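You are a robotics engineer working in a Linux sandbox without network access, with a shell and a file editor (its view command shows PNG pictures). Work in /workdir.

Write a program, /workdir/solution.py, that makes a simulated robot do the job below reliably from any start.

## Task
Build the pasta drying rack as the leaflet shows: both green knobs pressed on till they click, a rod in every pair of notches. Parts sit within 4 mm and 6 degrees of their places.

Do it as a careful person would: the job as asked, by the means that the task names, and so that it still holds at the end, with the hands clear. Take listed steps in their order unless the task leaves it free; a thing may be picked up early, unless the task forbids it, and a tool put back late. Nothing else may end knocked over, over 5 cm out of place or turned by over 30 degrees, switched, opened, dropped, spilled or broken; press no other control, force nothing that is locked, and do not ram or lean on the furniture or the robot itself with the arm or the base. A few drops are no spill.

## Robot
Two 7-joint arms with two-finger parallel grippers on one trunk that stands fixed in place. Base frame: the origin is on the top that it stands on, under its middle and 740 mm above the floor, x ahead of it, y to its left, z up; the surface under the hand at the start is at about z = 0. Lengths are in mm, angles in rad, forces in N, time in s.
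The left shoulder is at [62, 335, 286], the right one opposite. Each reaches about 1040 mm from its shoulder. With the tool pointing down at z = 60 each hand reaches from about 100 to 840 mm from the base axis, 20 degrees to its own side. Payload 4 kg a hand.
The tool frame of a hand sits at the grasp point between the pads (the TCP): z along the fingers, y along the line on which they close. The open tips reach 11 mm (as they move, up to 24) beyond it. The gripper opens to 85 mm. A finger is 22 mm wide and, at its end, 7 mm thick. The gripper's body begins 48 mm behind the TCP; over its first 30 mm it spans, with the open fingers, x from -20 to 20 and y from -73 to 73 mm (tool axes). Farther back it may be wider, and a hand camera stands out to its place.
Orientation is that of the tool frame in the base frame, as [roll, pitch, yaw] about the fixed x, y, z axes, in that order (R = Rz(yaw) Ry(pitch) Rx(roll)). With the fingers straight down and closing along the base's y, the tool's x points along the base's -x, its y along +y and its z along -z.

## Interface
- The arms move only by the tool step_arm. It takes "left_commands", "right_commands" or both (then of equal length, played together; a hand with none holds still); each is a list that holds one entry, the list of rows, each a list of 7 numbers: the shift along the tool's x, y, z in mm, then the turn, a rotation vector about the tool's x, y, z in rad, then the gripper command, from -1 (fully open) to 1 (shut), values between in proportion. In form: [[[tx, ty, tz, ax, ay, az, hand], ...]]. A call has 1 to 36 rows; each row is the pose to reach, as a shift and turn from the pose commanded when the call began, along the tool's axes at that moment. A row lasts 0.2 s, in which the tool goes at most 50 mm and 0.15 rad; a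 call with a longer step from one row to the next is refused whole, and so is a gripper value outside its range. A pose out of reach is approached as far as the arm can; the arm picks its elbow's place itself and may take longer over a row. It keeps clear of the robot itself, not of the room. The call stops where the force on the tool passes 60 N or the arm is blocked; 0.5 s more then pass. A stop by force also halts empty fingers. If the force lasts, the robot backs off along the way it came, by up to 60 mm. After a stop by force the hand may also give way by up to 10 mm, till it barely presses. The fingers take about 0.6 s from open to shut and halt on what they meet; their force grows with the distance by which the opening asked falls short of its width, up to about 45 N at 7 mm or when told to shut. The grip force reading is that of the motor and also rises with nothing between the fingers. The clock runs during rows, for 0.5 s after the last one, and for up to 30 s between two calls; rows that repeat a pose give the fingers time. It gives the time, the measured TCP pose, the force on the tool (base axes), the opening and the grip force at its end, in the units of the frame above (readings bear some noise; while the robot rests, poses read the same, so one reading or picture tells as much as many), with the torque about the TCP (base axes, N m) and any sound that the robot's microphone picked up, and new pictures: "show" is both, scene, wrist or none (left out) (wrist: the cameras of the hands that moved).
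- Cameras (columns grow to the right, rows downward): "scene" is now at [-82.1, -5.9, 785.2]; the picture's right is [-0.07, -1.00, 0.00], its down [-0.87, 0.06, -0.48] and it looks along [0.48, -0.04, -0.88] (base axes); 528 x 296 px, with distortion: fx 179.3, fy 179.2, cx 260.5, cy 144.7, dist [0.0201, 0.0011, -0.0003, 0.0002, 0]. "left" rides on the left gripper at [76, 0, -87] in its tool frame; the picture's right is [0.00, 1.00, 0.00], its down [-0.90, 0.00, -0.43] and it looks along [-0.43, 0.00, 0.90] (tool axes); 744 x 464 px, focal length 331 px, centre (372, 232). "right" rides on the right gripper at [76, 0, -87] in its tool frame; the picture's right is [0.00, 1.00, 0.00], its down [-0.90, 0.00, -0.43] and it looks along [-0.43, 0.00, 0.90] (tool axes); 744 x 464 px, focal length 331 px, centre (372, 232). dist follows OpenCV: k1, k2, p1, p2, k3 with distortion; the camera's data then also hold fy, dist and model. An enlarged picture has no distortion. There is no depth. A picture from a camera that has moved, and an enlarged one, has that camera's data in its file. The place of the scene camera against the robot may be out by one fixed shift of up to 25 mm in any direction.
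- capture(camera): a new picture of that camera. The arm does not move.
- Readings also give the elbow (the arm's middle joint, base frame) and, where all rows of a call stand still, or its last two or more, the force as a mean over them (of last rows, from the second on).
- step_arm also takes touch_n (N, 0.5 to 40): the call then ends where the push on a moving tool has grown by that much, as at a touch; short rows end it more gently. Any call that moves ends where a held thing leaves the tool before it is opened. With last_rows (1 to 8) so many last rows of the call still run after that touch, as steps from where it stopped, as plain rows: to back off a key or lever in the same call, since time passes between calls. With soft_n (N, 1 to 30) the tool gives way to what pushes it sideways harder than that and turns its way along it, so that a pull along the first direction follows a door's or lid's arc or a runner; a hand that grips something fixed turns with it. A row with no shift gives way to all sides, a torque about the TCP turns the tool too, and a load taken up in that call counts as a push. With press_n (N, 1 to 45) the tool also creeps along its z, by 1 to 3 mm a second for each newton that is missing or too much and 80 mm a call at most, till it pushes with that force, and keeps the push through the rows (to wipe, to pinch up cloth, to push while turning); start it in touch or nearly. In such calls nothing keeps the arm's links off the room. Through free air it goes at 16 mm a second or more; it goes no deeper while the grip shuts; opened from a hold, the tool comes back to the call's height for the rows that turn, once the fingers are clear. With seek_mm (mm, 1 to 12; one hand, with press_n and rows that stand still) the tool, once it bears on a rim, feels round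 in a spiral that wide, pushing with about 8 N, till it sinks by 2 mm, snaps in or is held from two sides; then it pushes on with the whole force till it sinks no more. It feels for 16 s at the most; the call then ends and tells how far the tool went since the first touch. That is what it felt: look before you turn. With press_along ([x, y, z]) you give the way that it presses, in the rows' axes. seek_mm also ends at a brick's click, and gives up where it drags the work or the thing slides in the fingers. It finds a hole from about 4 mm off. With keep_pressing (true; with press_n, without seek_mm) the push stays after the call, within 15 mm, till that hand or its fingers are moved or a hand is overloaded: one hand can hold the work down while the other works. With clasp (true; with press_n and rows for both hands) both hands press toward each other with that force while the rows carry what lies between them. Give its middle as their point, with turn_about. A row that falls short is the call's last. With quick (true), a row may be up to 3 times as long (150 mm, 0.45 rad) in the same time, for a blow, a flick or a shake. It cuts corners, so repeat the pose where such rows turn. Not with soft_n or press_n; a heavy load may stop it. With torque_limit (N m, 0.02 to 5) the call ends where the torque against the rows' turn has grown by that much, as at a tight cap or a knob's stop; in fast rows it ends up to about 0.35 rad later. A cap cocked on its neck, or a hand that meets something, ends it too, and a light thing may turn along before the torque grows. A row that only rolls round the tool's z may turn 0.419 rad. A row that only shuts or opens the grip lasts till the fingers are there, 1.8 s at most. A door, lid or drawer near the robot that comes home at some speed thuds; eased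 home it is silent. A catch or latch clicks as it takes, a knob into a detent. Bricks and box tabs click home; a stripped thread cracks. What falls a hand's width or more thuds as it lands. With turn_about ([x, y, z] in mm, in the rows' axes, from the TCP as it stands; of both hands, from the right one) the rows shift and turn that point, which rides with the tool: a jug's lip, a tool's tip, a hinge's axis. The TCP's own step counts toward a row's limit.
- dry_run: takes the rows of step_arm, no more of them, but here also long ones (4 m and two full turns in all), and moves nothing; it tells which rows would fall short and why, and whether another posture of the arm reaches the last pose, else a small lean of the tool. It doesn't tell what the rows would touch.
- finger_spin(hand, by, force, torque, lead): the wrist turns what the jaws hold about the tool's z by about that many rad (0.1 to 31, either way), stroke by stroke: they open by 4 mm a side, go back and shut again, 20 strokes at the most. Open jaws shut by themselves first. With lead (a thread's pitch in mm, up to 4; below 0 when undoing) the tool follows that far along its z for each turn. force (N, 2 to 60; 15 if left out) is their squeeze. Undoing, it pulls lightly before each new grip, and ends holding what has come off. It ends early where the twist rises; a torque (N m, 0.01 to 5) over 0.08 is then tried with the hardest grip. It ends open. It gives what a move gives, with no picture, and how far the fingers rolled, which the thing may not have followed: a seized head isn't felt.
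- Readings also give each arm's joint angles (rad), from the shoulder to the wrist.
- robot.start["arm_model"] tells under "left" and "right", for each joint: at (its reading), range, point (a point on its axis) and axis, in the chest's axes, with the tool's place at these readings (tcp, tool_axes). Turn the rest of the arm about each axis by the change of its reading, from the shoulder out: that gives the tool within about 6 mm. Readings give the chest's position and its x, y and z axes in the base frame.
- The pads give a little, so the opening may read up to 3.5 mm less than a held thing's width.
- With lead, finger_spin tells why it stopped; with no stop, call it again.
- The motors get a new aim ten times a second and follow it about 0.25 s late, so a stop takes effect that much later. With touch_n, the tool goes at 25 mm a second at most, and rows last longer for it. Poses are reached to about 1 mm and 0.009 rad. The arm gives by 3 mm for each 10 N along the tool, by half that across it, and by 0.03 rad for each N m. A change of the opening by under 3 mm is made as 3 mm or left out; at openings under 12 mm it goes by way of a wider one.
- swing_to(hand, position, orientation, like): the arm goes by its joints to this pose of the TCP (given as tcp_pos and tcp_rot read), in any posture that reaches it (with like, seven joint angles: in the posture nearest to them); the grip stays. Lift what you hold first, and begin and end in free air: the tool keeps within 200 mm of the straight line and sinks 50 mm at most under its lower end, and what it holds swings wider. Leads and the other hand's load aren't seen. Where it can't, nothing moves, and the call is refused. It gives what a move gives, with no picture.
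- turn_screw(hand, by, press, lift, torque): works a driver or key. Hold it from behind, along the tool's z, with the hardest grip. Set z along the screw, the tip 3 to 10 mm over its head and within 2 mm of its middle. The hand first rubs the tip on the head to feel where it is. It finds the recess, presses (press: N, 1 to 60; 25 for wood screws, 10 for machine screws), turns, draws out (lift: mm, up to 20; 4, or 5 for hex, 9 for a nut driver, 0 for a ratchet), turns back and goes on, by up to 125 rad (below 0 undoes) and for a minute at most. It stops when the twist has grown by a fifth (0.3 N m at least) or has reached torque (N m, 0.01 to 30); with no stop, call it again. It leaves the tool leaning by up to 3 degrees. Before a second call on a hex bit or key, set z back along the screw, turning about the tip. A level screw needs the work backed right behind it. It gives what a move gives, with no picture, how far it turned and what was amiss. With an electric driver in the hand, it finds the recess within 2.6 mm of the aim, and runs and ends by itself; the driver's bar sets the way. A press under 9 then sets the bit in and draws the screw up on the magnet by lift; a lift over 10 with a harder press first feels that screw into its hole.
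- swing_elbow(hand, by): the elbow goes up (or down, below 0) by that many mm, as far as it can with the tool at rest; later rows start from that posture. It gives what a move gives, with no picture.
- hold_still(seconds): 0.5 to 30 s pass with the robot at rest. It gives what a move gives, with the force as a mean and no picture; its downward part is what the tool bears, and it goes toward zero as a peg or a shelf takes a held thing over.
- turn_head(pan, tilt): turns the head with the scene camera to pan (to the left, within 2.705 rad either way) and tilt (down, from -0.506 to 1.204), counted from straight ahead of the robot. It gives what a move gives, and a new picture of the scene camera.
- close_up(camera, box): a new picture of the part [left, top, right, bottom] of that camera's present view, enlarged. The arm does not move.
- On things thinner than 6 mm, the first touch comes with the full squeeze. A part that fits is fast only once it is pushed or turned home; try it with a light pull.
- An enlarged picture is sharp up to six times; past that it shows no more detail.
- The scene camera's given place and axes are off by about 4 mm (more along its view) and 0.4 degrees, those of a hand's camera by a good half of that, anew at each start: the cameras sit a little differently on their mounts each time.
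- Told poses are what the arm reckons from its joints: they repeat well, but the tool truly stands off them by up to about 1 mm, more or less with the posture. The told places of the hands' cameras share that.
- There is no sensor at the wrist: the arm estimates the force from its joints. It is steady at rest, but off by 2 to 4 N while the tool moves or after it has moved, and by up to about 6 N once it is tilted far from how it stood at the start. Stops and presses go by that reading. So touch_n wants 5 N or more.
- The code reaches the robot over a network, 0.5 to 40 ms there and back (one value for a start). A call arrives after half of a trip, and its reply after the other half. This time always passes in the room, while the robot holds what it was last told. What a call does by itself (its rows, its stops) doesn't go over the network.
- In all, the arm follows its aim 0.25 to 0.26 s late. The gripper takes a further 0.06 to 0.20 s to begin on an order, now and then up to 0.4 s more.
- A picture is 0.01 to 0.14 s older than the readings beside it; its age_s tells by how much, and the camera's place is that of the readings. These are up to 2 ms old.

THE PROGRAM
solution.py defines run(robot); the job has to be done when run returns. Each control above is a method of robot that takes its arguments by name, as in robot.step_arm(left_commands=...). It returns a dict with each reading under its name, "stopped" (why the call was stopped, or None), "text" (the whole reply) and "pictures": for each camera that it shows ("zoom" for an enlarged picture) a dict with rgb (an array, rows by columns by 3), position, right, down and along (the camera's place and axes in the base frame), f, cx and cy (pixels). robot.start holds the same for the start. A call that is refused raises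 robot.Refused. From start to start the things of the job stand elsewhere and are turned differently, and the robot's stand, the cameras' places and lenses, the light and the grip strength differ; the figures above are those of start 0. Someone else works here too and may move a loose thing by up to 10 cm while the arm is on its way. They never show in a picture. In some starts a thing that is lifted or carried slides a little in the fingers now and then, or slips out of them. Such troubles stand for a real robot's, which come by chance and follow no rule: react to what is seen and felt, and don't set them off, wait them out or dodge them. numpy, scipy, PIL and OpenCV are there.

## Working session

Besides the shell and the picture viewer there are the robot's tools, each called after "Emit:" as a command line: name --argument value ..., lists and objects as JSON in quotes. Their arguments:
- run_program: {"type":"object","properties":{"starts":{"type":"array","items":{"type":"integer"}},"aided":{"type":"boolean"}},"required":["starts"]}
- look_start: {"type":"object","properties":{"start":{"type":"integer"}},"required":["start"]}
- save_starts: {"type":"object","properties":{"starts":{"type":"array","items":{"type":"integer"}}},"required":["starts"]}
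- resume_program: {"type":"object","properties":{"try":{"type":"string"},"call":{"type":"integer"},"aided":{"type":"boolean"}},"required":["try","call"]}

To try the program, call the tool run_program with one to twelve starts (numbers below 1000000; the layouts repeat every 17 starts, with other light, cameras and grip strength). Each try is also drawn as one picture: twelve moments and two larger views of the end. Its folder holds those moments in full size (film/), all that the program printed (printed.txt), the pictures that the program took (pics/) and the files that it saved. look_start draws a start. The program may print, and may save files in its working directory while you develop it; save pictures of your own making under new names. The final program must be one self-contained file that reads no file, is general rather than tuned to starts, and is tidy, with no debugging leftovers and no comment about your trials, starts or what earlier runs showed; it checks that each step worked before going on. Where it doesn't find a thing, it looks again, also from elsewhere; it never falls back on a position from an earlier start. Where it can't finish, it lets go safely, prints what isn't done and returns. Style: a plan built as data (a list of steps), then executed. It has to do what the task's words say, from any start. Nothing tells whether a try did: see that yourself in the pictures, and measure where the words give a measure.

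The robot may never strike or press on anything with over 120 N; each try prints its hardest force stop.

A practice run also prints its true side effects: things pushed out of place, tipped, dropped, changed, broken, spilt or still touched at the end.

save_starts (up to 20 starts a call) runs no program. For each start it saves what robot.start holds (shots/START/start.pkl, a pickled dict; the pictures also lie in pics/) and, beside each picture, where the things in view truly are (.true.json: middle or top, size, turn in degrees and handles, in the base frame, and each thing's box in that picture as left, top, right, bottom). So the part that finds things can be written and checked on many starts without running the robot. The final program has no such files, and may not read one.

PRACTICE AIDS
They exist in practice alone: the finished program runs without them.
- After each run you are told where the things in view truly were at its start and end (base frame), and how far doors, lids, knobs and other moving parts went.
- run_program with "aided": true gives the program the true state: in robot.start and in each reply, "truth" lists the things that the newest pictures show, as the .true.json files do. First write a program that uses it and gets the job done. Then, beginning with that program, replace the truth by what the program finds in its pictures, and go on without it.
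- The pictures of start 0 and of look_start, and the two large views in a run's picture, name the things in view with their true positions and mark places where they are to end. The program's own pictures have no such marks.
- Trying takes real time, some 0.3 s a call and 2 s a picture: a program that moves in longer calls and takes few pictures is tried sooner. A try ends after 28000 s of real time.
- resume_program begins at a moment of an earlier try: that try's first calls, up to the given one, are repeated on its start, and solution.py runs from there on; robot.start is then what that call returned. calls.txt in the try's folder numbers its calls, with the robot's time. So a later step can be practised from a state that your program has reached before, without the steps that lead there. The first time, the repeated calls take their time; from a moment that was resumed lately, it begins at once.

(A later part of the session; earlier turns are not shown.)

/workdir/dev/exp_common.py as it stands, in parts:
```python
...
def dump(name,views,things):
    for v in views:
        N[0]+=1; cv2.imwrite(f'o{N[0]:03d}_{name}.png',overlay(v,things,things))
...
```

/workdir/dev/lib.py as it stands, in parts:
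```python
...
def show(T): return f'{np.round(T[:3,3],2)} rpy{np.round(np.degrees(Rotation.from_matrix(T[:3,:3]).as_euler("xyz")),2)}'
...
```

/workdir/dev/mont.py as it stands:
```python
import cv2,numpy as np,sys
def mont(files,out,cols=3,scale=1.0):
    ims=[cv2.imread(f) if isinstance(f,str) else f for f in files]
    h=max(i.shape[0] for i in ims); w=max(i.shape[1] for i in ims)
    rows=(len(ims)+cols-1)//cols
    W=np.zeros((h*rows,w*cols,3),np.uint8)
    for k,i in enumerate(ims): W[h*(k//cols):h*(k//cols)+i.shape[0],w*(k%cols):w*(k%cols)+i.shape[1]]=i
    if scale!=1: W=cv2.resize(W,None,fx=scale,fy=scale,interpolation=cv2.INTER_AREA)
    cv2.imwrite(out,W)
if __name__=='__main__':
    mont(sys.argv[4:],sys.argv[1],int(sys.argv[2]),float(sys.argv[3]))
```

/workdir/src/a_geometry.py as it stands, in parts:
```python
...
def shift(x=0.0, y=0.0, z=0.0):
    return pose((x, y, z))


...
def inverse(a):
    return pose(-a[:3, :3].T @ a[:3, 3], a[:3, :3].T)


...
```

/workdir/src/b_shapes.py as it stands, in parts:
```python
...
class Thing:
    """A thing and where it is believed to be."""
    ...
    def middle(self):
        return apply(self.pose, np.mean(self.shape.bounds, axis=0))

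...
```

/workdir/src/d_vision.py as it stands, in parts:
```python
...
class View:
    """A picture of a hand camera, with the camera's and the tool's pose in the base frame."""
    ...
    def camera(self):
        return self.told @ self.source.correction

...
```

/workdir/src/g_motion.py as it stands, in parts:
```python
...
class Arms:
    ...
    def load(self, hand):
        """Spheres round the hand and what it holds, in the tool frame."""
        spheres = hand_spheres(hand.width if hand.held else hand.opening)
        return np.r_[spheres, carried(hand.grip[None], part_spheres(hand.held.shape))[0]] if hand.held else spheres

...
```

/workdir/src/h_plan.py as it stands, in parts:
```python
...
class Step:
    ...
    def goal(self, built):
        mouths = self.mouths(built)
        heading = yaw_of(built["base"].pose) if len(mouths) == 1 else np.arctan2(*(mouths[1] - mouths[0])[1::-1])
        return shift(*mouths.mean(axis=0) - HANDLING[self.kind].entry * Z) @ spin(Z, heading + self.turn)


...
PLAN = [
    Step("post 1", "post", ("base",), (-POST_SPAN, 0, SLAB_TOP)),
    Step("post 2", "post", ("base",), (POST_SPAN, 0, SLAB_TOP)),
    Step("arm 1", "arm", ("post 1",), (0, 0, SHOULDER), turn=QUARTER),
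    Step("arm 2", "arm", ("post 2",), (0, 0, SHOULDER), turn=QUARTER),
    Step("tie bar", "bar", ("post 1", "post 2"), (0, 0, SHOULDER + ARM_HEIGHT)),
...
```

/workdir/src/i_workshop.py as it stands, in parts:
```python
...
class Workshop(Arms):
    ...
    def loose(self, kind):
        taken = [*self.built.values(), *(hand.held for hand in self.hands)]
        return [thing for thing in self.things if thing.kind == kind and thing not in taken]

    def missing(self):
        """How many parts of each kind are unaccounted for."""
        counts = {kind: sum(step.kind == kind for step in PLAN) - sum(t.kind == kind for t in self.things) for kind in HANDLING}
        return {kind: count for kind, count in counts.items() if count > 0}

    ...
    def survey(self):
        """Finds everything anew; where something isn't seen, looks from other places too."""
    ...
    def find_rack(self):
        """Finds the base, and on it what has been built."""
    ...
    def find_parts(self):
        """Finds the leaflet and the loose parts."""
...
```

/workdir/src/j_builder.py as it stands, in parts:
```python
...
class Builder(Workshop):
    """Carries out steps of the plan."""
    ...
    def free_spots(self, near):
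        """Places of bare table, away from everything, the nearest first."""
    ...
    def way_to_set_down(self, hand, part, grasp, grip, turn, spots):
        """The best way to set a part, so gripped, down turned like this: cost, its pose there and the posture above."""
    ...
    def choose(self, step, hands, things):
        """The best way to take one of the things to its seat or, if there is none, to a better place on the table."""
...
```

```bash
cd /workdir && cat src/j_builder.py src/z_run.py dev/debug.py dev/build.py dev/lib.py
```

```text
# ----------------------------------------------------------------------------
# Picking up, turning over and putting in place
# ----------------------------------------------------------------------------

HOVER, LIFT = 95.0, 40.0
NUDGES = [(0, 0), (0, 0), (1, 0), (-1, 0), (0, 1), (0, -1)]
MATE_SLACK = {"base": [3, 3, 0.4, 0.001, 0.001, 0.02], "post": [0.7, 0.7, 0.7, 0.02, 0.02, 0.03],
              "arm": [3, 3, 0.7, 0.015, 0.02, 0.04]}


def displaced(tool, offset):
    """The tool pose moved level toward its camera's side, aside and up."""
    aside = unit(tool[:3, 1] * [1, 1, 0])
    return shift(*np.dot(offset, [np.cross(Z, aside), aside, Z])) @ tool


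@dataclass
class Choice:
    """A way to take a thing: the tool's path (two looks, the way in, the lift) and the posture at its start."""
    cost: float
    hand: Hand
    thing: Thing
    grasp: Grasp
    path: np.ndarray
    joints: np.ndarray
    spot: np.ndarray = None


class Builder(Workshop):
    """Carries out steps of the plan."""

    def __init__(self, robot):
        super().__init__(robot)
        self.setbacks = 0

    def cheapest(self, cost):
        """The index of the least cost. After setbacks chance has a say, so that the same thing isn't tried again."""
        cost = cost + self.setbacks * self.random.uniform(0, 1, len(cost))
        return int(cost.argmin()), float(cost.min())

    def way_to_take(self, hand, thing, grasp):
        """The best way for this hand to take the thing by this grasp."""
        turns = HANDLING[thing.kind].turns
        if thing.kind == "bar":
            turns = turns + [turn @ shift(z=BAR_HEIGHT) @ spin(X, np.pi) for turn in turns]
        tools = [tool for tool in (thing.pose @ turn @ grasp.tool for turn in turns) if tool[2, 2] < -0.5 and abs(tool[2, 1]) < 0.2]
        paths = np.array([[tool @ shift(0, aside, -HOVER - 10), *(tool @ shift(z=-back) for back in np.linspace(HOVER, 0, 5)),
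                           shift(z=LIFT) @ tool] for tool in tools for aside in (-50, 50)])
        if not len(paths):
            return Choice(np.inf, hand, thing, grasp, None, None)
        cost, joints = self.rate(hand, paths, grasp.opening, [thing], min(thing.bottom, BOARD_TOP))
        best, least = self.cheapest(cost)
        return Choice(least + grasp.cost, hand, thing, grasp, paths[best], joints[best])

    def way_to_fit(self, hand, step, grasp, grip, part):
        """The best way to bring a part, so gripped, to its seat: cost, the part's turn there, path and first posture."""
        handling, goal = HANDLING[step.kind], step.goal(self.built)
        offsets = handling.looks + [(0, 0, handling.entry), (0, 0, 0)]
        paths = np.array([[displaced(goal @ turn @ inverse(grip), offset) for offset in offsets] for turn in handling.turns])
        cost, joints = self.rate(hand, paths, grasp.opening, [part], 0)
        best, least = self.cheapest(cost)
        return least, handling.turns[best], paths[best], joints[best]

    def free_spots(self, near):
        """Places of bare table, away from everything, the nearest first."""
        bare = cv2.erode(cv2.blur(Overview(self.views, TABLE_AREA).slice("table", 0), (5, 5)), np.ones((25, 25)))
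        spots = np.array([(x, y, 20.0, 0.0) for x in range(120, 500, 35) for y in range(-630, 631, 35)])
        columns, rows = ((spots[:, :2] - TABLE_AREA[0]) / CELL).astype(int).T
        room = clearance(spots[:, None], self.things, self.stands)
        worth = 250 * bare[rows, columns] + 3 * np.minimum(room, 110) - 0.25 * np.linalg.norm(spots[:, :2] - near[:2], axis=1)
        return [spots[k, :2] for k in np.argsort(-worth)[:14] if room[k] > 45 and bare[rows[k], columns[k]] > -0.3]

    def way_to_set_down(self, hand, part, grasp, grip, turn, spots):
        """The best way to set a part, so gripped, down turned like this: cost, its pose there and the posture above."""
        rest, others = Rest(part.kind, turn), self.obstacles(part)
        places = np.array([rest.placed(*spot, 0, heading) @ twin for spot in spots for heading in np.arange(12) * np.pi / 6
                           for twin in HANDLING[part.kind].turns])
        tools = places @ inverse(grip)
        usable = (tools[:, 2, 2] < -0.55) & (np.abs(tools[:, 2, 1]) < 0.1)
        if part.kind == "knob" and turn is UPRIGHT:
            usable &= np.arange(len(places)) % HANDLING["knob"].symmetry == 0
        usable[usable] = clearance(carried(places[usable], part_spheres(part.shape)), others, self.stands) > 35
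        if not usable.any():
            return np.inf, None, None
        places, tools = places[usable], tools[usable]
        raised = np.maximum(1.5 - lowest(carried(tools, hand_spheres(grasp.width))), 0)
        places[:, 2, 3] += raised
        paths = np.array([[shift(z=60) @ tool, tool, tool @ shift(z=-60)] for tool in places @ inverse(grip)])
        cost, joints = self.rate(hand, paths, grasp.opening, [part], -5)
        best, least = self.cheapest(np.where(raised < 5, cost, np.inf) + np.flatnonzero(usable) / len(usable))
        return least, places[best], joints[best]

    def choose(self, step, hands, things):
        """The best way to take one of the things to its seat or, if there is none, to a better place on the table."""
        handling, choices = HANDLING[step.kind], []
        for hand, grasp in itertools.product(hands, (grasp for grasp in handling.grasps if grasp.final)):
            choice = min((self.way_to_take(hand, thing, grasp) for thing in things), key=lambda c: c.cost)
            if np.isfinite(choice.cost):
                choice.cost += self.way_to_fit(hand, step, grasp, inverse(grasp.tool), choice.thing)[0]
                choices.append(choice)
        for turn in handling.rests:
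            if any(np.isfinite(choice.cost) for choice in choices):
                break
            takes = sorted((self.way_to_take(*way) for way in itertools.product(hands, things, handling.grasps)), key=lambda c: c.cost)
            for choice in [choice for choice in takes if np.isfinite(choice.cost)][:6]:
                cost, _, _ = self.way_to_set_down(choice.hand, choice.thing, choice.grasp, inverse(choice.grasp.tool),
                                                  turn, self.free_spots(choice.thing.middle))
                choice.cost, choice.spot = choice.cost + cost, turn
                choices.append(choice)
        best = min(choices, key=lambda choice: choice.cost, default=None)
        if best is None or not np.isfinite(best.cost):
            raise Trouble(f"no {step.kind} can be taken")
        DEBUG('choice', best)
        return best

    def examine(self, choice):
        """Looks at a thing from the two places above it and corrects its pose."""
        hand, thing, views = choice.hand, choice.thing, []
        self.park(self.other(hand))
        hand.opening = choice.grasp.opening
        for k in (0, 1):
            self.travel(hand, choice.path[k], None if k else choice.joints, list(choice.path[k + 1:]))
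            views += self.look(hand, *([] if thing.is_long else [thing.middle]), margin=30)
        starts = [(1.0, start) for start in slid(thing, (-9, 9))] if thing.is_long else [
            (rest.odds, Thing(thing.kind, rest.placed(*thing.middle[:2], thing.bottom, heading)))
            for rest in RESTS if rest.kind == thing.kind for heading in rest.headings]
        results = [(odds, fit_resting(start, views, self.around(thing))) for odds, start in starts]
        result = max(results, key=lambda item: item[0] * item[1].evidence)[1]
        DEBUG('fit', 'examine ' + thing.kind, result, thing, views, self.around(thing))
        if not result.good:
            raise Trouble(f"the {thing.kind} isn't where it was")
        thing.pose = result.pose

    def take(self, step):
        """Picks up a part for the step; returns the choice made."""
        things = self.loose(step.kind)
        if not things:
            raise Trouble(f"no {step.kind} is seen")
        choice = self.choose(step, self.hands, things)
        for _ in range(3):
            self.examine(choice)
            hand, thing = choice.hand, choice.thing
            again = self.way_to_take(hand, thing, choice.grasp)
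            if np.isfinite(again.cost):
                choice.path, choice.joints = again.path, again.joints
                break
            choice = self.choose(step, self.hands, things)
        else:
            raise Trouble(f"the {step.kind} can't be taken")
        tool = choice.path[-2]
        self.travel(hand, choice.path[1], choice.joints, list(choice.path[2:]))
        hand.move(tool @ shift(z=-42), speed=25)
        hand.go(tool, touch_n=9)
        if gap(hand.pose, tool)[0] > 5:
            raise Trouble("the fingers met something")
        if gap(hand.aim, tool)[0] > 0.1:
            hand.go(shift(z=1.5) @ hand.aim)
        hand.set_opening(0)
        if not -4 < hand.width - choice.grasp.width < 3:
            hand.set_opening(choice.grasp.opening)
            raise Trouble(f"the {step.kind} wasn't caught")
        hand.held, hand.grasp = thing, choice.grasp
        hand.grip = shift(*(inverse(hand.pose) @ tool)[:3, 3] * [1, 0, 1]) @ inverse(choice.grasp.tool)
        hand.move(shift(z=LIFT) @ hand.aim, speed=14)
        self.check_hold(hand)
        return choice

    def check_hold(self, hand):
        """Raises if the part has left the fingers."""
        if hand.held and hand.width < hand.grasp.width - 6:
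            self.things.remove(hand.held)
            hand.held = None
            raise Trouble("the part has slipped out")

    def measure_grip(self, hand, views):
        """Corrects where the part sits in the fingers: it may have slid or swivelled between the pads."""
        self.check_hold(hand)
        part, tool = hand.held, views[0].tool
        part.pose, pads = tool @ hand.grip, tool @ shift(z=12)
        swivel = 0.04 if part.is_long else 0.015
        trials = [(start.pose, [3, 0.7, 3, 0.004, swivel, 0.006], 5) for start in slid(part, (-12, -6, 6, 12))]
        wider = [(pads @ spin(Y, angle) @ inverse(pads) @ start.pose, [6, 0.7, 6, 0.004, 0.08, 0.006], 9)
                 for start in slid(part, (-28, -14, 14, 28)) for angle in (0, -0.12, 0.12, -0.26, 0.26)]
        for starts, enough in ((trials, 0.8), (trials + wider, 0.6)):
            result = max((fit(part.shape, start, views, sigma, reach, frame=pads) for start, sigma, reach in starts),
                         key=lambda result: result.evidence)
            DEBUG('fit', 'held ' + part.kind, result, part, views, [], tool)
            if result.good and result.support > enough:
                part.pose, hand.grip = result.pose, inverse(tool) @ result.pose
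                for view in views:
                    view.load = [Thing(part.kind, part.pose)]
                return
        raise Trouble(f"the {part.kind} isn't seen in the fingers")

    def measure_mates(self, step, views):
        for mate in (self.built[name] for name in step.mates):
            result = fit(mate.shape, mate.pose, views, MATE_SLACK[mate.kind], 6, self.around(mate), mate.pose)
            DEBUG('fit', 'mate ' + mate.kind, result, mate, views, self.around(mate))
            if not result.good:
                raise Trouble(f"the {mate.kind} isn't where it was")
            mate.pose = result.pose

    def align(self, hand, place):
        """Brings the held part to a pose, correcting the tool's position till the readings agree."""
        hand.move(place @ inverse(hand.grip), speed=20, rest=1)
        for _ in range(3):
            error = (place - hand.pose @ hand.grip)[:2, 3]
            if np.abs(error).max() < 0.55:
                break
            hand.move(shift(*error) @ hand.aim, rest=1)

    def insert(self, hand, step):
        """Lowers the held part onto its mates, looking and trying again till it is home."""
        handling = HANDLING[step.kind]
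        self.park(self.other(hand))
        cost, turn, path, joints = self.way_to_fit(hand, step, hand.grasp, hand.grip, hand.held)
        if not np.isfinite(cost):
            raise Trouble("the seat can't be reached with this grip")
        for nudge in NUDGES:
            views = []
            for k, offset in enumerate(handling.looks):
                spot = displaced(step.goal(self.built) @ turn @ inverse(hand.grip), offset)
                self.travel(hand, spot, joints if k == 0 else None, list(path[k + 1:]))
                mouth = min(step.mouths(self.built), key=lambda point: np.linalg.norm(point - apply(spot, (60, 0, 40))))
                seen = self.look(hand, [mouth, mouth - 10 * Z], apply(hand.pose @ hand.grip, handling.marks), margin=18)
                self.measure_grip(hand, seen)
                views += seen
            self.measure_mates(step, views)
            seat = shift(*np.multiply(nudge, 0.8 * handling.play)) @ step.goal(self.built) @ turn
            hand.move(displaced(seat @ inverse(hand.grip), (0, 0, handling.looks[-1][2])), speed=25)
            self.align(hand, shift(z=handling.entry + 4) @ seat)
            above = hand.aim
            hand.go(shift(z=(handling.drop or -3) - handling.entry - 4) @ above, touch_n=handling.push)
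            self.check_hold(hand)
            short = (hand.pose @ hand.grip - seat)[2, 3]
            DEBUG('insert', step, hand, seat, short)
            if short < handling.drop + min(handling.entry / 2, 6):
                return
            hand.move(shift(z=8) @ above, speed=12)
        raise Trouble(f"the {step.kind} doesn't go in")

    def press_home(self, hand):
        """Presses down, harder each time; returns whether a click was heard."""
        hand.heard = ""
        for force in (18, 25, 32):
            hand.press(force, -Z, rows=8)
            if "snap" in hand.heard or "click" in hand.heard:
                return True
        return False

    def let_go(self, hand):
        """Opens the fingers and draws them back along themselves."""
        hand.held.pose = hand.pose @ hand.grip
        hand.held = None
        hand.set_opening(hand.grasp.opening)
        hand.move(hand.aim @ shift(z=-60), speed=15)

    def set_down(self, hand, turns):
        """Sets the held part down on the bare table, in the first of these ways that can be reached."""
        part, spots = hand.held, self.free_spots(hand.pose[:3, 3])
        self.park(self.other(hand))
        for turn in turns:
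            cost, place, joints = self.way_to_set_down(hand, part, hand.grasp, hand.grip, turn, spots)
            if np.isfinite(cost):
                break
        else:
            raise Trouble("there is no place to set the part down")
        self.travel(hand, shift(z=60) @ place @ inverse(hand.grip), joints, [place @ inverse(hand.grip)])
        try:
            self.measure_grip(hand, self.look(hand, apply(hand.pose @ hand.grip, HANDLING[part.kind].marks), margin=18))
        except Trouble:
            if not hand.held:
                raise
        DEBUG('setdown', hand, place)
        hand.go(shift(z=30) @ place @ inverse(hand.grip), speed=20)
        hand.go(shift(z=-34) @ hand.aim, touch_n=6)
        self.check_hold(hand)
        self.let_go(hand)
        part.pose = shift(z=-Thing(part.kind, place).bottom) @ place

    def confirm(self, hand, step, part):
        """Looks whether the part that was let go sits in its place; if it is off, it counts as loose."""
        goal = step.goal(self.built)
        self.built[step.name], part.pose = part, goal
        hand.go(hand.aim @ shift(z=-25))
        views = self.look(hand, *([] if part.is_long else [part.middle]), margin=20)
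        result = max((fit(part.shape, start.pose, views, [3, 3, 1.5, 0.01, 0.02, 0.04], 5, self.around(part))
                      for start in slid(part, (-7, 7) if part.kind == "rod" else ())), key=lambda result: result.evidence)
        DEBUG('fit', 'placed ' + step.name, result, part, views, self.around(part))
        if not result.good:
            raise Trouble(f"{step.name} isn't seen in its place")
        part.pose = result.pose
        error = inverse(goal) @ part.pose
        if np.abs(error[:2, 3]).max() > 3 or error[2, 3] > 5 or np.linalg.norm(turn_of(error)) > 0.09:
            del self.built[step.name]

    def carry_out(self, step):
        """One go at a step. It may only leave a part lying better for the next go."""
        hand = next((hand for hand in self.hands if hand.held), None)
        if hand and (hand.held.kind != step.kind or not hand.grasp.final or self.setbacks % 2 == 0):
            self.set_down(hand, HANDLING[hand.held.kind].rests)
            return
        if not hand:
            choice = self.take(step)
            hand = choice.hand
            if choice.spot is not None:
                self.set_down(hand, [choice.spot])
                return
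        part = hand.held
        self.insert(hand, step)
        if step.clicks and not self.press_home(hand):
            hand.move(shift(z=30) @ hand.aim, speed=8)
            raise Trouble(f"{step.name} didn't click")
        self.let_go(hand)
        self.confirm(hand, step, part)

    def recover(self):
        """After a setback: backs both hands off and finds everything anew."""
        self.setbacks += 1
        for hand in self.hands:
            hand.wait()
            hand.aim = hand.pose
            try:
                self.check_hold(hand)
            except Trouble:
                pass
            if hand.pose[2, 3] < 360:
                hand.go(shift(z=60) @ hand.aim if hand.held else hand.aim @ shift(z=-60), touch_n=15)
        self.survey()


def run(robot):
    builder, tuned, goes = Builder(robot), False, dict.fromkeys((step.name for step in PLAN), 0)
    trouble = None
    for _ in range(60):
        todo = [step for step in PLAN if step.name not in builder.built]
        if not todo or goes[todo[0].name] > 8:
            break
        try:
            if trouble:
                trouble = None
                builder.recover()
            elif not builder.built:
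                builder.survey()
            elif not tuned:
                builder.tune_cameras()
                tuned = True
            else:
                if goes[todo[0].name] == 0:
                    builder.setbacks = 0
                goes[todo[0].name] += 1
                DEBUG('step', todo[0], builder)
                builder.carry_out(todo[0])
        except Trouble as error:
            trouble = error
            DEBUG('trouble', error, builder)
    for hand in builder.hands:
        builder.park(hand)
    todo = [step.name for step in PLAN if step.name not in builder.built]
    print("Not done: " + ", ".join(todo) if todo else "The rack is built.")
import pickle,time,traceback
np.set_printoptions(precision=2,suppress=True,linewidth=220)
_S={'t':0,'n':0,'log':open('log.txt','w'),'trouble':[],'b':None}
def _log(*a): print(f"[{_S['t']:6.1f}]",*a,file=_S['log'],flush=True)
def _show(T): return f'{np.round(T[:3,3],1)} rpy{np.round(np.degrees(Rotation.from_matrix(T[:3,:3]).as_euler("xyz")),1)}'
def _fit(f): return 'NONE' if f.pose is None else f'{_show(f.pose)} sup {f.support:.2f} fill {f.fill:.2f} ev {f.evidence:.0f} len {f.length:.0f}'
def _overlay(view,thing,others):
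    im=np.clip(view.image[:,:,::-1],0,255).astype('u1').copy()
    for tr in trace(view,thing.shape,thing.pose,others):
        for p,o in zip(tr.pixels,tr.outline): cv2.circle(im,(int(p[0]*16),int(p[1]*16)),16,(0,255,0) if o else (255,255,0),-1,shift=4)
    return im
def _slim(v):
    d=dict(v.__dict__); d['image']=None; d['gripper']=None; d['source']=(v.source.table,v.source.correction); d['load']=[(t.kind,t.pose) for t in v.load]; return d
def DEBUG(tag,*a):
    if tag=='reply':
        h,r=a; _S['t']=r['time']
        extra=[l[:260] for l in r['text'].split('\n') if l and not l.startswith(('left_','right_','time','chest','head','left joints','right joints','stops so far'))]
        if extra: _log('   reply',h.name,_show(h.pose),'w',h.width,'F',h.force,extra)
    elif tag=='fit':
        name,f=a[:2]; s=''
        if len(a)>2:
            th,views,others=a[2:5]; _S['n']+=1; n=_S['n']
            s=f'#{n} moved {_show(inverse(th.pose)@f.pose)} spread {f.spread[:3] if f.spread is not None else None}'
            if len(a)>5: s+=' grip '+_show(inverse(a[5])@f.pose)
            ims=[_overlay(v,Thing(th.kind,f.pose),others) for v in views[:6]]
            if len(ims)>1:
                ims=[cv2.resize(i,(744,464)) for i in ims]; ims+=[ims[0]*0]*(len(ims)%2); ims=[np.vstack([np.hstack(ims[i:i+2]) for i in range(0,len(ims),2)])]
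            cv2.imwrite(f'o{n:03d}.jpg',ims[0],[1,85])
            pickle.dump((name,th.kind,th.pose,f.pose,[_slim(v) for v in views],[(o.kind,o.pose) for o in others]),open(f'o{n:03d}.pkl','wb'))
        _log('  fit',name,_fit(f),s)
    elif tag=='sight': _log('  sight',a[0].kind,_fit(a[1]))
    elif tag=='things': _log('things',[(t.kind,t.middle.round().astype(int).tolist()) for t in a[0].things],'missing',a[0].missing(),'built',list(a[0].built))
    elif tag=='cameras':
        b=a[0].built['base']; _log('cameras',[np.r_[h.camera.correction[:3,3],turn_of(h.camera.correction)*1000].round(1).tolist() for h in a[0].hands],_show(b.pose),[round(judge(b.shape,b.pose,[v],a[0].around(b)).support,2) for v in a[1][len(a[0].views):]])
    elif tag=='route':
        if len(a[1])>2: _log('   route',a[0].name,a[0].arm.forward(a[1])[0][:,:3,3].round().tolist())
    elif tag=='choice':
        c=a[0]; _log(f'  choice {c.hand.name} cost {c.cost:.1f} thing {c.thing.middle.round()} grasp {c.grasp.point} lean {c.grasp.lean} tool {_show(c.path[-2])} setdown {c.spot is not None} q {c.joints}')
    elif tag=='insert':
        step,h,seat,short=a; _log(f'  insert {step.name} short {short:.1f} rel {_show(inverse(seat)@h.pose@h.grip)} F {h.force}')
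    elif tag=='setdown': _log('  setdown',_show(a[1]))
    elif tag=='step':
        _log('STEP',a[0].name,f'cpu {time.process_time():.0f}'); b=a[1]
        pickle.dump(dict(t=_S['t'],things=[(t.kind,t.pose) for t in b.things],built={k:b.things.index(v) for k,v in b.built.items()},cams=[(h.camera.table,h.camera.correction) for h in b.hands],readings={k:v for k,v in b.hands[0].readings.items() if k!='pictures'}),open(f'state_{int(_S["t"]):04d}.pkl','wb'))
    elif tag=='trouble':
        _log('TROUBLE',repr(a[0]),[f'{f.name}:{f.lineno}' for f in traceback.extract_tb(a[0].__traceback__)][1:]); print(f"t={_S['t']:.0f} trouble: {a[0]}")
    else: _log(tag,*a)
import glob,sys,re
parts=[open(f).read().strip('\n') for f in sorted(glob.glob('/workdir/src/[a-z]_*.py'))]
s='\n\n\n'.join(parts)+'\n'
if 'final' in sys.argv: s=''.join(l for l in s.splitlines(True) if not l.lstrip().startswith('DEBUG('))
else: s+='\n\n'+open('/workdir/dev/debug.py').read()+''.join(open(a).read() for a in sys.argv[1:])
compile(s,'solution.py','exec'); open('/workdir/solution.py','w').write(s); print(len(s.splitlines()),'lines')
import glob, pickle, time, sys, json, os
for _f in sorted(glob.glob('/workdir/src/[a-y]_*.py')): exec(compile(open(_f).read(),_f,'exec'))
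np.set_printoptions(precision=3,suppress=True,linewidth=200)
sys.path.insert(0,'/workdir/dev')
from mont import mont
def overlay(view,things,others=(),gain=1.0):
    im=np.clip(view.image[:,:,::-1]*gain,0,255).astype('u1').copy()
    for t in things:
      for tr in trace(view,t.shape,t.pose,[o for o in others if o is not t]):
        for p,o in zip(tr.pixels,tr.outline): cv2.circle(im,(int(p[0]*16),int(p[1]*16)),14,(0,255,0) if o else (255,255,0),-1,shift=4)
    return im
def show(T): return f'{np.round(T[:3,3],2)} rpy{np.round(np.degrees(Rotation.from_matrix(T[:3,:3]).as_euler("xyz")),2)}'
def showfit(f): return f'{show(f.pose)} sup {f.support:.2f} ev {f.evidence:.0f} fill {f.fill:.2f} len {f.length:.0f} spread {f.spread}'
def loadpic(path):
    p=json.load(open(path[:-4]+'.json')); p['rgb']=cv2.imread(path)[:,:,::-1].copy(); return p
def survey_views(n):
    d=glob.glob(f'/workdir/runs/01[567]_start{n}')[0]
    out,start=pickle.load(open(d+'/survey.pkl','rb')); vs=[]; cams={}
    for name,p,w,tb,q,oq in out:
        v=View(p,w,cams.setdefault(name,Camera(tb))); v.name=name; vs.append(v)
    return vs,[cams['left'],cams['right']]
KIND={'marble rack base':'base','rack post':'post','notched arm':'arm','tie bar':'bar','drying rod':'rod','green knob':'knob','drying rack leaflet':'leaflet'}
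def truth(n):
    return [(KIND[t['name']],np.array(t['centre']),t.get('yaw'),t.get('tilt')) for t in json.load(open(f'/workdir/shots/{n}/pics/000_scene.true.json'))['things'] if t['name'] in KIND]
```

```bash
cd /workdir && cat dev/t9.py dev/t8.py dev/exp8.py; cat > dev/off1.py <<'EOF'
# offline: survey -> things, cached
exec(open('/workdir/dev/lib.py').read())
def DEBUG(*a): pass
class Mock:
    Refused=RuntimeError
def builder_for(n,cache=True):
    d=glob.glob(f'/workdir/runs/01[567]_start{n}')[0]
    out,start=pickle.load(open(d+'/survey.pkl','rb'))
    r=Mock(); r.start=pickle.load(open(f'/workdir/shots/{n}/start.pkl','rb'))
    b=Builder(r)
    H={h.name:h for h in b.hands}
    for name,p,w,tb,q,oq in out: b.views.append(View(p,w,H[name].camera))
    f=f'/workdir/dev/cache_{n}.pkl'
    if cache and os.path.exists(f):
        things,cams=pickle.load(open(f,'rb'))
        b.things=[Thing(k,p) for k,p in things]; b.built={'base':[t for t in b.things if t.kind=='base'][0]}
        for h,c in zip(b.hands,cams): h.camera.correction=c
    else:
        assert b.find_rack(); b.find_parts()
        pickle.dump(([(t.kind,t.pose) for t in b.things],[h.camera.correction for h in b.hands]),open(f,'wb'))
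    return b
if __name__=='__main__':
  for n in map(int,sys.argv[1:]):
    t0=time.time(); b=builder_for(n); print('layout',n,'missing',b.missing(),'base',show(b.built['base'].pose),f'{time.time()-t0:.0f}s')
    for step in PLAN:
      for rep in range(4):
        t0=time.time()
        try: c=b.choose(step,b.hands,b.loose(step.kind))
        except Trouble as e: print('  ',step.name,'TROUBLE',e,[t.middle.round() for t in b.loose(step.kind)]); b.loose(step.kind)[0].pose=step.goal(b.built); b.built[step.name]=b.loose(step.kind)[0]; break
        print(f'   {step.name:8s} {c.hand.name:5s} cost {c.cost:4.1f} at {c.thing.middle.round()} grasp {c.grasp.point} d{c.grasp.depth} lean {c.grasp.lean} {time.time()-t0:.1f}s', 'SETDOWN' if c.spot is not None else '')
        if c.spot is None:
            c.thing.pose=step.goal(b.built); b.built[step.name]=c.thing; break
        cost,place,j=b.way_to_set_down(c.hand,c.thing,c.grasp,inverse(c.grasp.tool),c.spot,b.free_spots(c.thing.middle))
        print('        ->',show(place)); c.thing.pose=shift(z=-Thing(c.thing.kind,place).bottom)@place
EOF
OMP_NUM_THREADS=1 timeout 500 python3 dev/off1.py 0 1 2>&1 | tail -40
```

```text
exec(open('/workdir/dev/lib.py').read())
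def DEBUG(tag,kind,f): print(kind,showfit(f))
n=int(sys.argv[1]); vs,cams=survey_views(n)
k,f=max(sightings(vs,dict(base=1),(),TABLE_AREA,LOW_FLOORS),key=lambda i:i[1].evidence); b=Thing('base',f.pose)
calibrate(cams,vs,b,[]); print(showfit(judge(b.shape,b.pose,vs)),[np.r_[c.correction[:3,3],turn_of(c.correction)*1000].round(1).tolist() for c in cams])
ims=[]
for v in vs:
    j=judge(b.shape,b.pose,[v]); print(v.name,showfit(j))
    if j.length>100:
        c=np.int32(v.project(b.middle)); im=cv2.copyMakeBorder(overlay(v,[b],[b]),400,400,400,400,0)[c[1]+250:c[1]+550,c[0]+250:c[0]+550]; ims.append(cv2.resize(im,None,fx=1.5,fy=1.5))
ims+=[ims[0]*0]*(8-len(ims))
cv2.imwrite('/workdir/pics/m.png',np.vstack([np.hstack(ims[:4]),np.hstack(ims[4:8])]))
exec(open('/workdir/dev/lib.py').read())
cv2.setNumThreads(1)
for n in range(17):
    vs,cams=survey_views(n); T=truth(n); c=[t for t in T if t[0]=='base'][0][1]
    r=sorted(sightings(vs,dict(base=1),(),TABLE_AREA,LOW_FLOORS),key=lambda i:-i[1].evidence)
    print(n,[(round(np.linalg.norm(f.pose[:2,3]-c[:2])),round(f.support,2),round(f.fill,2),round(f.evidence)) for k,f in r],[c.table.round(2).tolist() for c in cams])
def DEBUG(hand,start,end,target,stopped):
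    d=np.abs(hand.joints-end)
    print(f'  {hand.name} t={hand.readings["time"]:.1f} to {target[:3,3].round()} stop={stopped} gap={np.round(gap(target,hand.pose),3)} dq={(hand.joints-end).round(2)}')
V=[(300,560,380,1.57),(410,350,370,1.57),(400,330,380,0),(250,130,380,1.0),(400,90,370,-1.57)]
def run(robot):
    t0=time.process_time()
    A=Arms(robot); out=[]
    L,R=A.hands
    for h in A.hands: h.opening=24
    for h in (R,L):
        o=A.other(h)
        try:
            if h is R: 
                A.travel(L,tool_down((300,560,380),1.57))
            for x,y,z,hd in (V if h is L else V[::-1]):
                A.travel(h,tool_down((x,y*h.side,z),hd*h.side))
                h.wait(); p=robot.capture(camera=h.name)['pictures'][h.name]
                out.append((h.name,p,h.width,h.table,h.joints,o.joints))
        except (Trouble,robot.Refused) as e: print('TROUBLE',repr(e))
    pickle.dump((out,robot.start),open('survey.pkl','wb'))
    print('cpu',time.process_time()-t0,'time',L.readings['time'])
layout 0 missing {} base [306.7  -71.95  -0.02] rpy[-0.05  0.01 94.89] 30s
   post 1   left  cost  0.1 at [436. 384. 135.] grasp (0, 192) d8.4 lean 0.0 0.5s 
   post 2   left  cost  0.2 at [442. 310. 133.] grasp (0, 192) d8.4 lean 0.0 0.3s 
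   arm 1    right cost  1.0 at [204. 275.  22.] grasp (57, 13) d8.6 lean 0 0.8s 
   arm 2    right cost  0.8 at [290. 276.  22.] grasp (57, 13) d8.6 lean 0 0.5s 
   tie bar  right cost  0.7 at [347. 282.  14.] grasp (-30, 6) d3.4 lean 0.0 0.3s 
   knob 1   left  cost  1.1 at [498. 186.  21.] grasp (0, 20) d13.6 lean 0.0 0.9s 
   knob 2   left  cost  3.8 at [467.  38.  13.] grasp (0, 20) d11 lean -0.35 0.4s 
   rod 1    right cost  5.6 at [ 435. -391.   22.] grasp (-50, 0) d7 lean 0.0 0.9s 
   rod 2    right cost  5.6 at [ 395. -402.   22.] grasp (-50, 0) d7 lean 0.0 0.8s 
   rod 3    right cost  5.8 at [ 355. -395.   25.] grasp (-50, 0) d7 lean 0.0 0.6s 
   rod 4    right cost  6.9 at [ 314. -396.   26.] grasp (-50, 0) d7 lean 0.0 0.5s 
   rod 5    right cost  8.5 at [ 274. -403.   23.] grasp (-50, 0) d1.8 lean -0.3 0.3s 
   rod 6    right cost  7.5 at [ 235. -396.   26.] grasp (-50, 0) d1.8 lean -0.3 0.1s 
layout 1 missing {} base [ 344.85 -185.02   -0.1 ] rpy[ 0.03  0.04 39.31] 32s
   post 1   left  cost  0.3 at [467. 225. 131.] grasp (0, 192) d8.4 lean 0.0 0.5s 
   post 2   left  cost  0.2 at [467. 149. 131.] grasp (0, 192) d8.4 lean 0.0 0.3s 
   arm 1    right cost  0.6 at [313. 128.  20.] grasp (57, 13) d8.6 lean 0 0.9s 
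   arm 2    right cost  0.9 at [248. 127.  21.] grasp (57, 13) d8.6 lean 0 0.5s 
   tie bar  right cost  0.7 at [370. 128.  13.] grasp (-30, 6) d3.4 lean 0.0 0.2s 
   knob 1   right cost  1.9 at [122.  36.  12.] grasp (0, 20) d13.6 lean 0.0 0.8s 
   knob 2   left  cost  2.8 at [409.  13.  20.] grasp (0, 20) d11 lean -0.35 0.5s 
   rod 1    right cost  5.8 at [ 374. -554.   28.] grasp (-50, 0) d7 lean 0.0 0.7s 
   rod 2    right cost  4.8 at [ 335. -541.   29.] grasp (-50, 0) d7 lean 0.0 0.6s 
   rod 3    right cost  5.9 at [ 296. -526.   20.] grasp (-50, 0) d7 lean 0.0 0.5s 
   rod 4    right cost  6.6 at [ 257. -514.   23.] grasp (-50, 0) d7 lean 0.0 0.4s 
   rod 5    right cost  7.8 at [ 219. -502.   22.] grasp (-50, 0) d7 lean 0.0 0.3s 
   rod 6    right cost  6.5 at [ 180. -491.   22.] grasp (-50, 0) d1.8 lean -0.3 0.1s 
```

```bash
cd /workdir && python3 dev/build.py && (OMP_NUM_THREADS=1 nohup python3 -u dev/off1.py 2 3 4 5 6 7 8 9 10 11 12 13 14 15 16 > dev/off1.out 2>&1 &)
```

```text
1910 lines
```

Emit:
run_program --starts '[0,1,2,5]'

```text
start 0: the program ran to its end; ended at 1841 s after 901 calls; force stops 1, the hardest at 82 N; side effects: dr post1 on the floor; dr arm1 on the floor; dr tie on the floor; picture: runs/018_start0/film.png
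truly, at the start (base frame, mm): marble rack base middle [307.0, -72.0, 26.0], turned -85.0 degrees; rack post middle [436.0, 384.0, 133.0], turned -85.0 degrees; notched arm middle [204.0, 275.0, 21.0], turned -154.0 degrees; rack post middle [443.0, 310.0, 133.0], turned -85.0 degrees; notched arm middle [290.0, 276.0, 21.0], turned 5.0 degrees; tie bar middle [347.0, 281.0, 14.0], turned -85.0 degrees; drying rod middle [235.0, -394.0, 26.0], turned 180.0 degrees; drying rod middle [275.0, -394.0, 26.0], turned 180.0 degrees; drying rod middle [315.0, -394.0, 26.0], turned 180.0 degrees; drying rod middle [355.0, -394.0, 26.0], turned 180.0 degrees; drying rod middle [395.0, -394.0, 26.0], turned 180.0 degrees; drying rod middle [435.0, -394.0, 26.0], turned 180.0 degrees; green knob middle [467.0, 38.0, 13.0], turned 34.0 degrees; green knob middle [498.0, 186.0, 21.0], turned 74.0 degrees; drying rack leaflet middle [631.0, -83.0, 133.0], turned -90.0 degrees; rod board middle [359.0, -394.0, 13.0], turned -90.0 degrees
truly, at the end (base frame, mm): marble rack base middle [307.0, -72.0, 26.0], turned -85.0 degrees; rack post middle [298.0, 33.0, 147.0], turned -175.0 degrees; notched arm middle [298.0, 33.0, 235.0], turned -85.0 degrees; tie bar middle [348.0, -872.0, -734.0], turned -11.0 degrees; drying rod middle [235.0, -394.0, 26.0], turned 180.0 degrees; drying rod middle [275.0, -394.0, 26.0], turned 180.0 degrees; drying rod middle [315.0, -394.0, 26.0], turned 180.0 degrees; drying rod middle [355.0, -394.0, 26.0], turned 180.0 degrees; drying rod middle [395.0, -394.0, 26.0], turned 180.0 degrees; drying rod middle [435.0, -394.0, 26.0], turned 180.0 degrees; green knob middle [467.0, 38.0, 13.0], turned 34.0 degrees; green knob middle [443.0,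 -624.0, 13.0], turned 123.0 degrees
t=333 trouble: the post isn't where it was
t=467 trouble: a move fell short
t=646 trouble: the post isn't where it was
t=820 trouble: a move was stopped
t=1006 trouble: no post is seen
t=1148 trouble: no post is seen
t=1311 trouble: no post is seen
t=1476 trouble: no post is seen
t=1643 trouble: no post is seen
t=1806 trouble: no post is seen
Not done: post 1, arm 1, tie bar, knob 1, knob 2, rod 1, rod 2, rod 3, rod 4, rod 5, rod 6

start 1: the program ran to its end; ended at 1520 s after 870 calls; force stops 0; side effects: dr knob1 is still touched; picture: runs/018_start1/film.png
truly, at the start (base frame, mm): marble rack base middle [345.0, -185.0, 26.0], turned -141.0 degrees; rack post middle [467.0, 224.0, 133.0], turned -89.0 degrees; notched arm middle [248.0, 127.0, 21.0], turned 1.0 degrees; rack post middle [468.0, 149.0, 133.0], turned -89.0 degrees; notched arm middle [313.0, 128.0, 21.0], turned 1.0 degrees; tie bar middle [370.0, 129.0, 14.0], turned -89.0 degrees; drying rod middle [183.0, -491.0, 26.0], turned 163.0 degrees; drying rod middle [221.0, -503.0, 26.0], turned 163.0 degrees; drying rod middle [259.0, -515.0, 26.0], turned 163.0 degrees; drying rod middle [298.0, -526.0, 26.0], turned 163.0 degrees; drying rod middle [336.0, -538.0, 26.0], turned 163.0 degrees; drying rod middle [374.0, -550.0, 26.0], turned 163.0 degrees; green knob middle [122.0, 36.0, 13.0], turned 58.0 degrees; green knob middle [410.0, 13.0, 21.0], turned 5.0 degrees; rod board middle [301.0, -528.0, 13.0], turned -107.0 degrees; fresh pasta sheet middle [605.0, -540.0, 28.0], its own corners [[539.0, -445.0, 26.0], [539.0, -635.0, 27.0], [669.0, -632.0, 27.0], [669.0, -448.0, 27.0]], 100% lying open
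truly, at the end (base frame, mm): marble rack base middle [345.0, -185.0, 26.0], turned -141.0 degrees; rack post middle [427.0, -118.0, 147.0], turned -141.0 degrees; notched arm middle [427.0, -118.0, 235.0], turned -141.0 degrees; rack post middle [264.0, -251.0, 147.0], turned -141.0 degrees; notched arm middle [264.0, -251.0, 235.0], turned -140.0 degrees; tie bar middle [346.0, -185.0, 254.0], turned -140.0 degrees; drying rod middle [183.0, -491.0, 26.0], turned 163.0 degrees; drying rod middle [221.0, -503.0, 26.0], turned 163.0 degrees; drying rod middle [259.0, -515.0, 26.0], turned 163.0 degrees; drying rod middle [298.0, -526.0, 26.0], turned 163.0 degrees; drying rod middle [336.0, -538.0, 26.0], turned 163.0 degrees; drying rod middle [374.0, -550.0, 26.0], turned 163.0 degrees; green knob middle [264.0, -251.0, 274.0], turned 9.0 degrees; green knob middle [131.0, -671.0, 384.0], turned -142.0 degrees
t=325 trouble: the bar isn't seen in the fingers
t=415 trouble: the post isn't where it was
t=556 trouble: the knob wasn't caught
t=663 trouble: a move fell short
t=839 trouble: the post isn't where it was
t=995 trouble: the post isn't where it was
t=1184 trouble: the post isn't where it was
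t=1338 trouble: the post isn't where it was
t=1516 trouble: the post isn't where it was
Not done: knob 1, knob 2, rod 1, rod 2, rod 3, rod 4, rod 5, rod 6

start 2: the program ran to its end; ended at 973 s after 430 calls; force stops 0; side effects: none; picture: runs/018_start2/film.png
truly, at the start (base frame, mm): marble rack base middle [323.0, 21.0, 26.0], turned -83.0 degrees; rack post middle [448.0, 432.0, 133.0], turned -90.0 degrees; notched arm middle [228.0, 338.0, 21.0], turned 0.0 degrees; rack post middle [448.0, 357.0, 133.0], turned -90.0 degrees; notched arm middle [293.0, 338.0, 21.0], turned 0.0 degrees; tie bar middle [389.0, 373.0, 14.0], turned -98.0 degrees; drying rod middle [169.0, -297.0, 26.0], turned 175.0 degrees; drying rod middle [208.0, -301.0, 26.0], turned 175.0 degrees; drying rod middle [248.0, -305.0, 26.0], turned 175.0 degrees; drying rod middle [288.0, -308.0, 26.0], turned 175.0 degrees; drying rod middle [328.0, -312.0, 26.0], turned 175.0 degrees; drying rod middle [368.0, -315.0, 26.0], turned 175.0 degrees; green knob middle [442.0, -87.0, 13.0], turned -157.0 degrees; green knob middle [489.0, 284.0, 21.0], turned 164.0 degrees; drying rack leaflet middle [630.0, 20.0, 133.0], turned -90.0 degrees; rod board middle [292.0, -309.0, 13.0], turned -95.0 degrees
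truly, at the end (base frame, mm): marble rack base middle [323.0, 21.0, 26.0], turned -83.0 degrees; rack post middle [336.0, -83.0, 147.0], turned -173.0 degrees; notched arm middle [228.0, 338.0, 21.0], turned 0.0 degrees; rack post middle [579.0, 331.0, 12.0], turned -31.0 degrees; notched arm middle [293.0, 338.0, 21.0], turned 0.0 degrees; tie bar middle [389.0, 373.0, 14.0], turned -98.0 degrees; drying rod middle [169.0, -297.0, 26.0], turned 175.0 degrees; drying rod middle [208.0, -301.0, 26.0], turned 175.0 degrees; drying rod middle [248.0, -305.0, 26.0], turned 175.0 degrees; drying rod middle [288.0, -308.0, 26.0], turned 175.0 degrees; drying rod middle [328.0, -312.0, 26.0], turned 175.0 degrees; drying rod middle [368.0, -315.0, 26.0], turned 175.0 degrees; green knob middle [475.0, 323.0, 21.0], turned 117.0 degrees
t=171 trouble: the part has slipped out
t=179 trouble: a move was stopped
t=298 trouble: no post can be taken
t=355 trouble: no post can be taken
t=433 trouble: no post can be taken
t=515 trouble: no post can be taken
t=600 trouble: no post can be taken
t=684 trouble: no post can be taken
t=768 trouble: no post can be taken
t=852 trouble: no post can be taken
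t=937 trouble: no post can be taken
Not done: post 2, arm 1, arm 2, tie bar, knob 1, knob 2, rod 1, rod 2, rod 3, rod 4, rod 5, rod 6

start 5: the program ran to its end; ended at 952 s after 589 calls; force stops 0; side effects: dr knob0 is still touched; picture: runs/018_start5/film.png
truly, at the start (base frame, mm): marble rack base middle [313.0, 39.0, 26.0], turned -146.0 degrees; rack post middle [463.0, 423.0, 133.0], turned -92.0 degrees; notched arm middle [240.0, 333.0, 21.0], turned -2.0 degrees; rack post middle [461.0, 348.0, 133.0], turned -92.0 degrees; notched arm middle [305.0, 332.0, 21.0], turned -2.0 degrees; tie bar middle [400.0, 348.0, 14.0], turned 98.0 degrees; drying rod middle [184.0, -343.0, 26.0], turned -163.0 degrees; drying rod middle [223.0, -331.0, 26.0], turned -163.0 degrees; drying rod middle [261.0, -319.0, 26.0], turned -163.0 degrees; drying rod middle [299.0, -308.0, 26.0], turned -163.0 degrees; drying rod middle [337.0, -296.0, 26.0], turned -163.0 degrees; drying rod middle [376.0, -284.0, 26.0], turned -163.0 degrees; green knob middle [485.0, 223.0, 21.0], turned 39.0 degrees; green knob middle [492.0, 114.0, 13.0], turned 168.0 degrees; fresh pasta sheet middle [605.0, -340.0, 28.0], its own corners [[539.0, -244.0, 26.0], [539.0, -435.0, 27.0], [669.0, -431.0, 27.0], [669.0, -247.0, 27.0]], 100% lying open; pasta board middle [605.0, -340.0, 14.0], turned -90.0 degrees
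truly, at the end (base frame, mm): marble rack base middle [313.0, 39.0, 26.0], turned -146.0 degrees; rack post middle [400.0, 97.0, 147.0], turned -146.0 degrees; notched arm middle [401.0, 97.0, 235.0], turned 34.0 degrees; rack post middle [226.0, -20.0, 147.0], turned -146.0 degrees; notched arm middle [226.0, -20.0, 235.0], turned 34.0 degrees; tie bar middle [313.0, 39.0, 254.0], turned 34.0 degrees; drying rod middle [184.0, -343.0, 26.0], turned -163.0 degrees; drying rod middle [223.0, -331.0, 26.0], turned -163.0 degrees; drying rod middle [261.0, -319.0, 26.0], turned -163.0 degrees; drying rod middle [299.0, -308.0, 26.0], turned -163.0 degrees; drying rod middle [337.0, -296.0, 26.0], turned -163.0 degrees; drying rod middle [376.0, -284.0, 26.0], turned -163.0 degrees; green knob middle [128.0, 667.0, 414.0], turned -38.0 degrees; green knob middle [492.0, 114.0, 13.0], turned 168.0 degrees
t=376 trouble: a move fell short
t=460 trouble: the post isn't where it was
t=516 trouble: there is no place to set the part down
t=598 trouble: the post isn't where it was
t=657 trouble: there is no place to set the part down
t=738 trouble: the post isn't where it was
t=798 trouble: there is no place to set the part down
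t=881 trouble: the post isn't where it was
t=936 trouble: there is no place to set the part down
Not done: knob 1, knob 2, rod 1, rod 2, rod 3, rod 4, rod 5, rod 6
```

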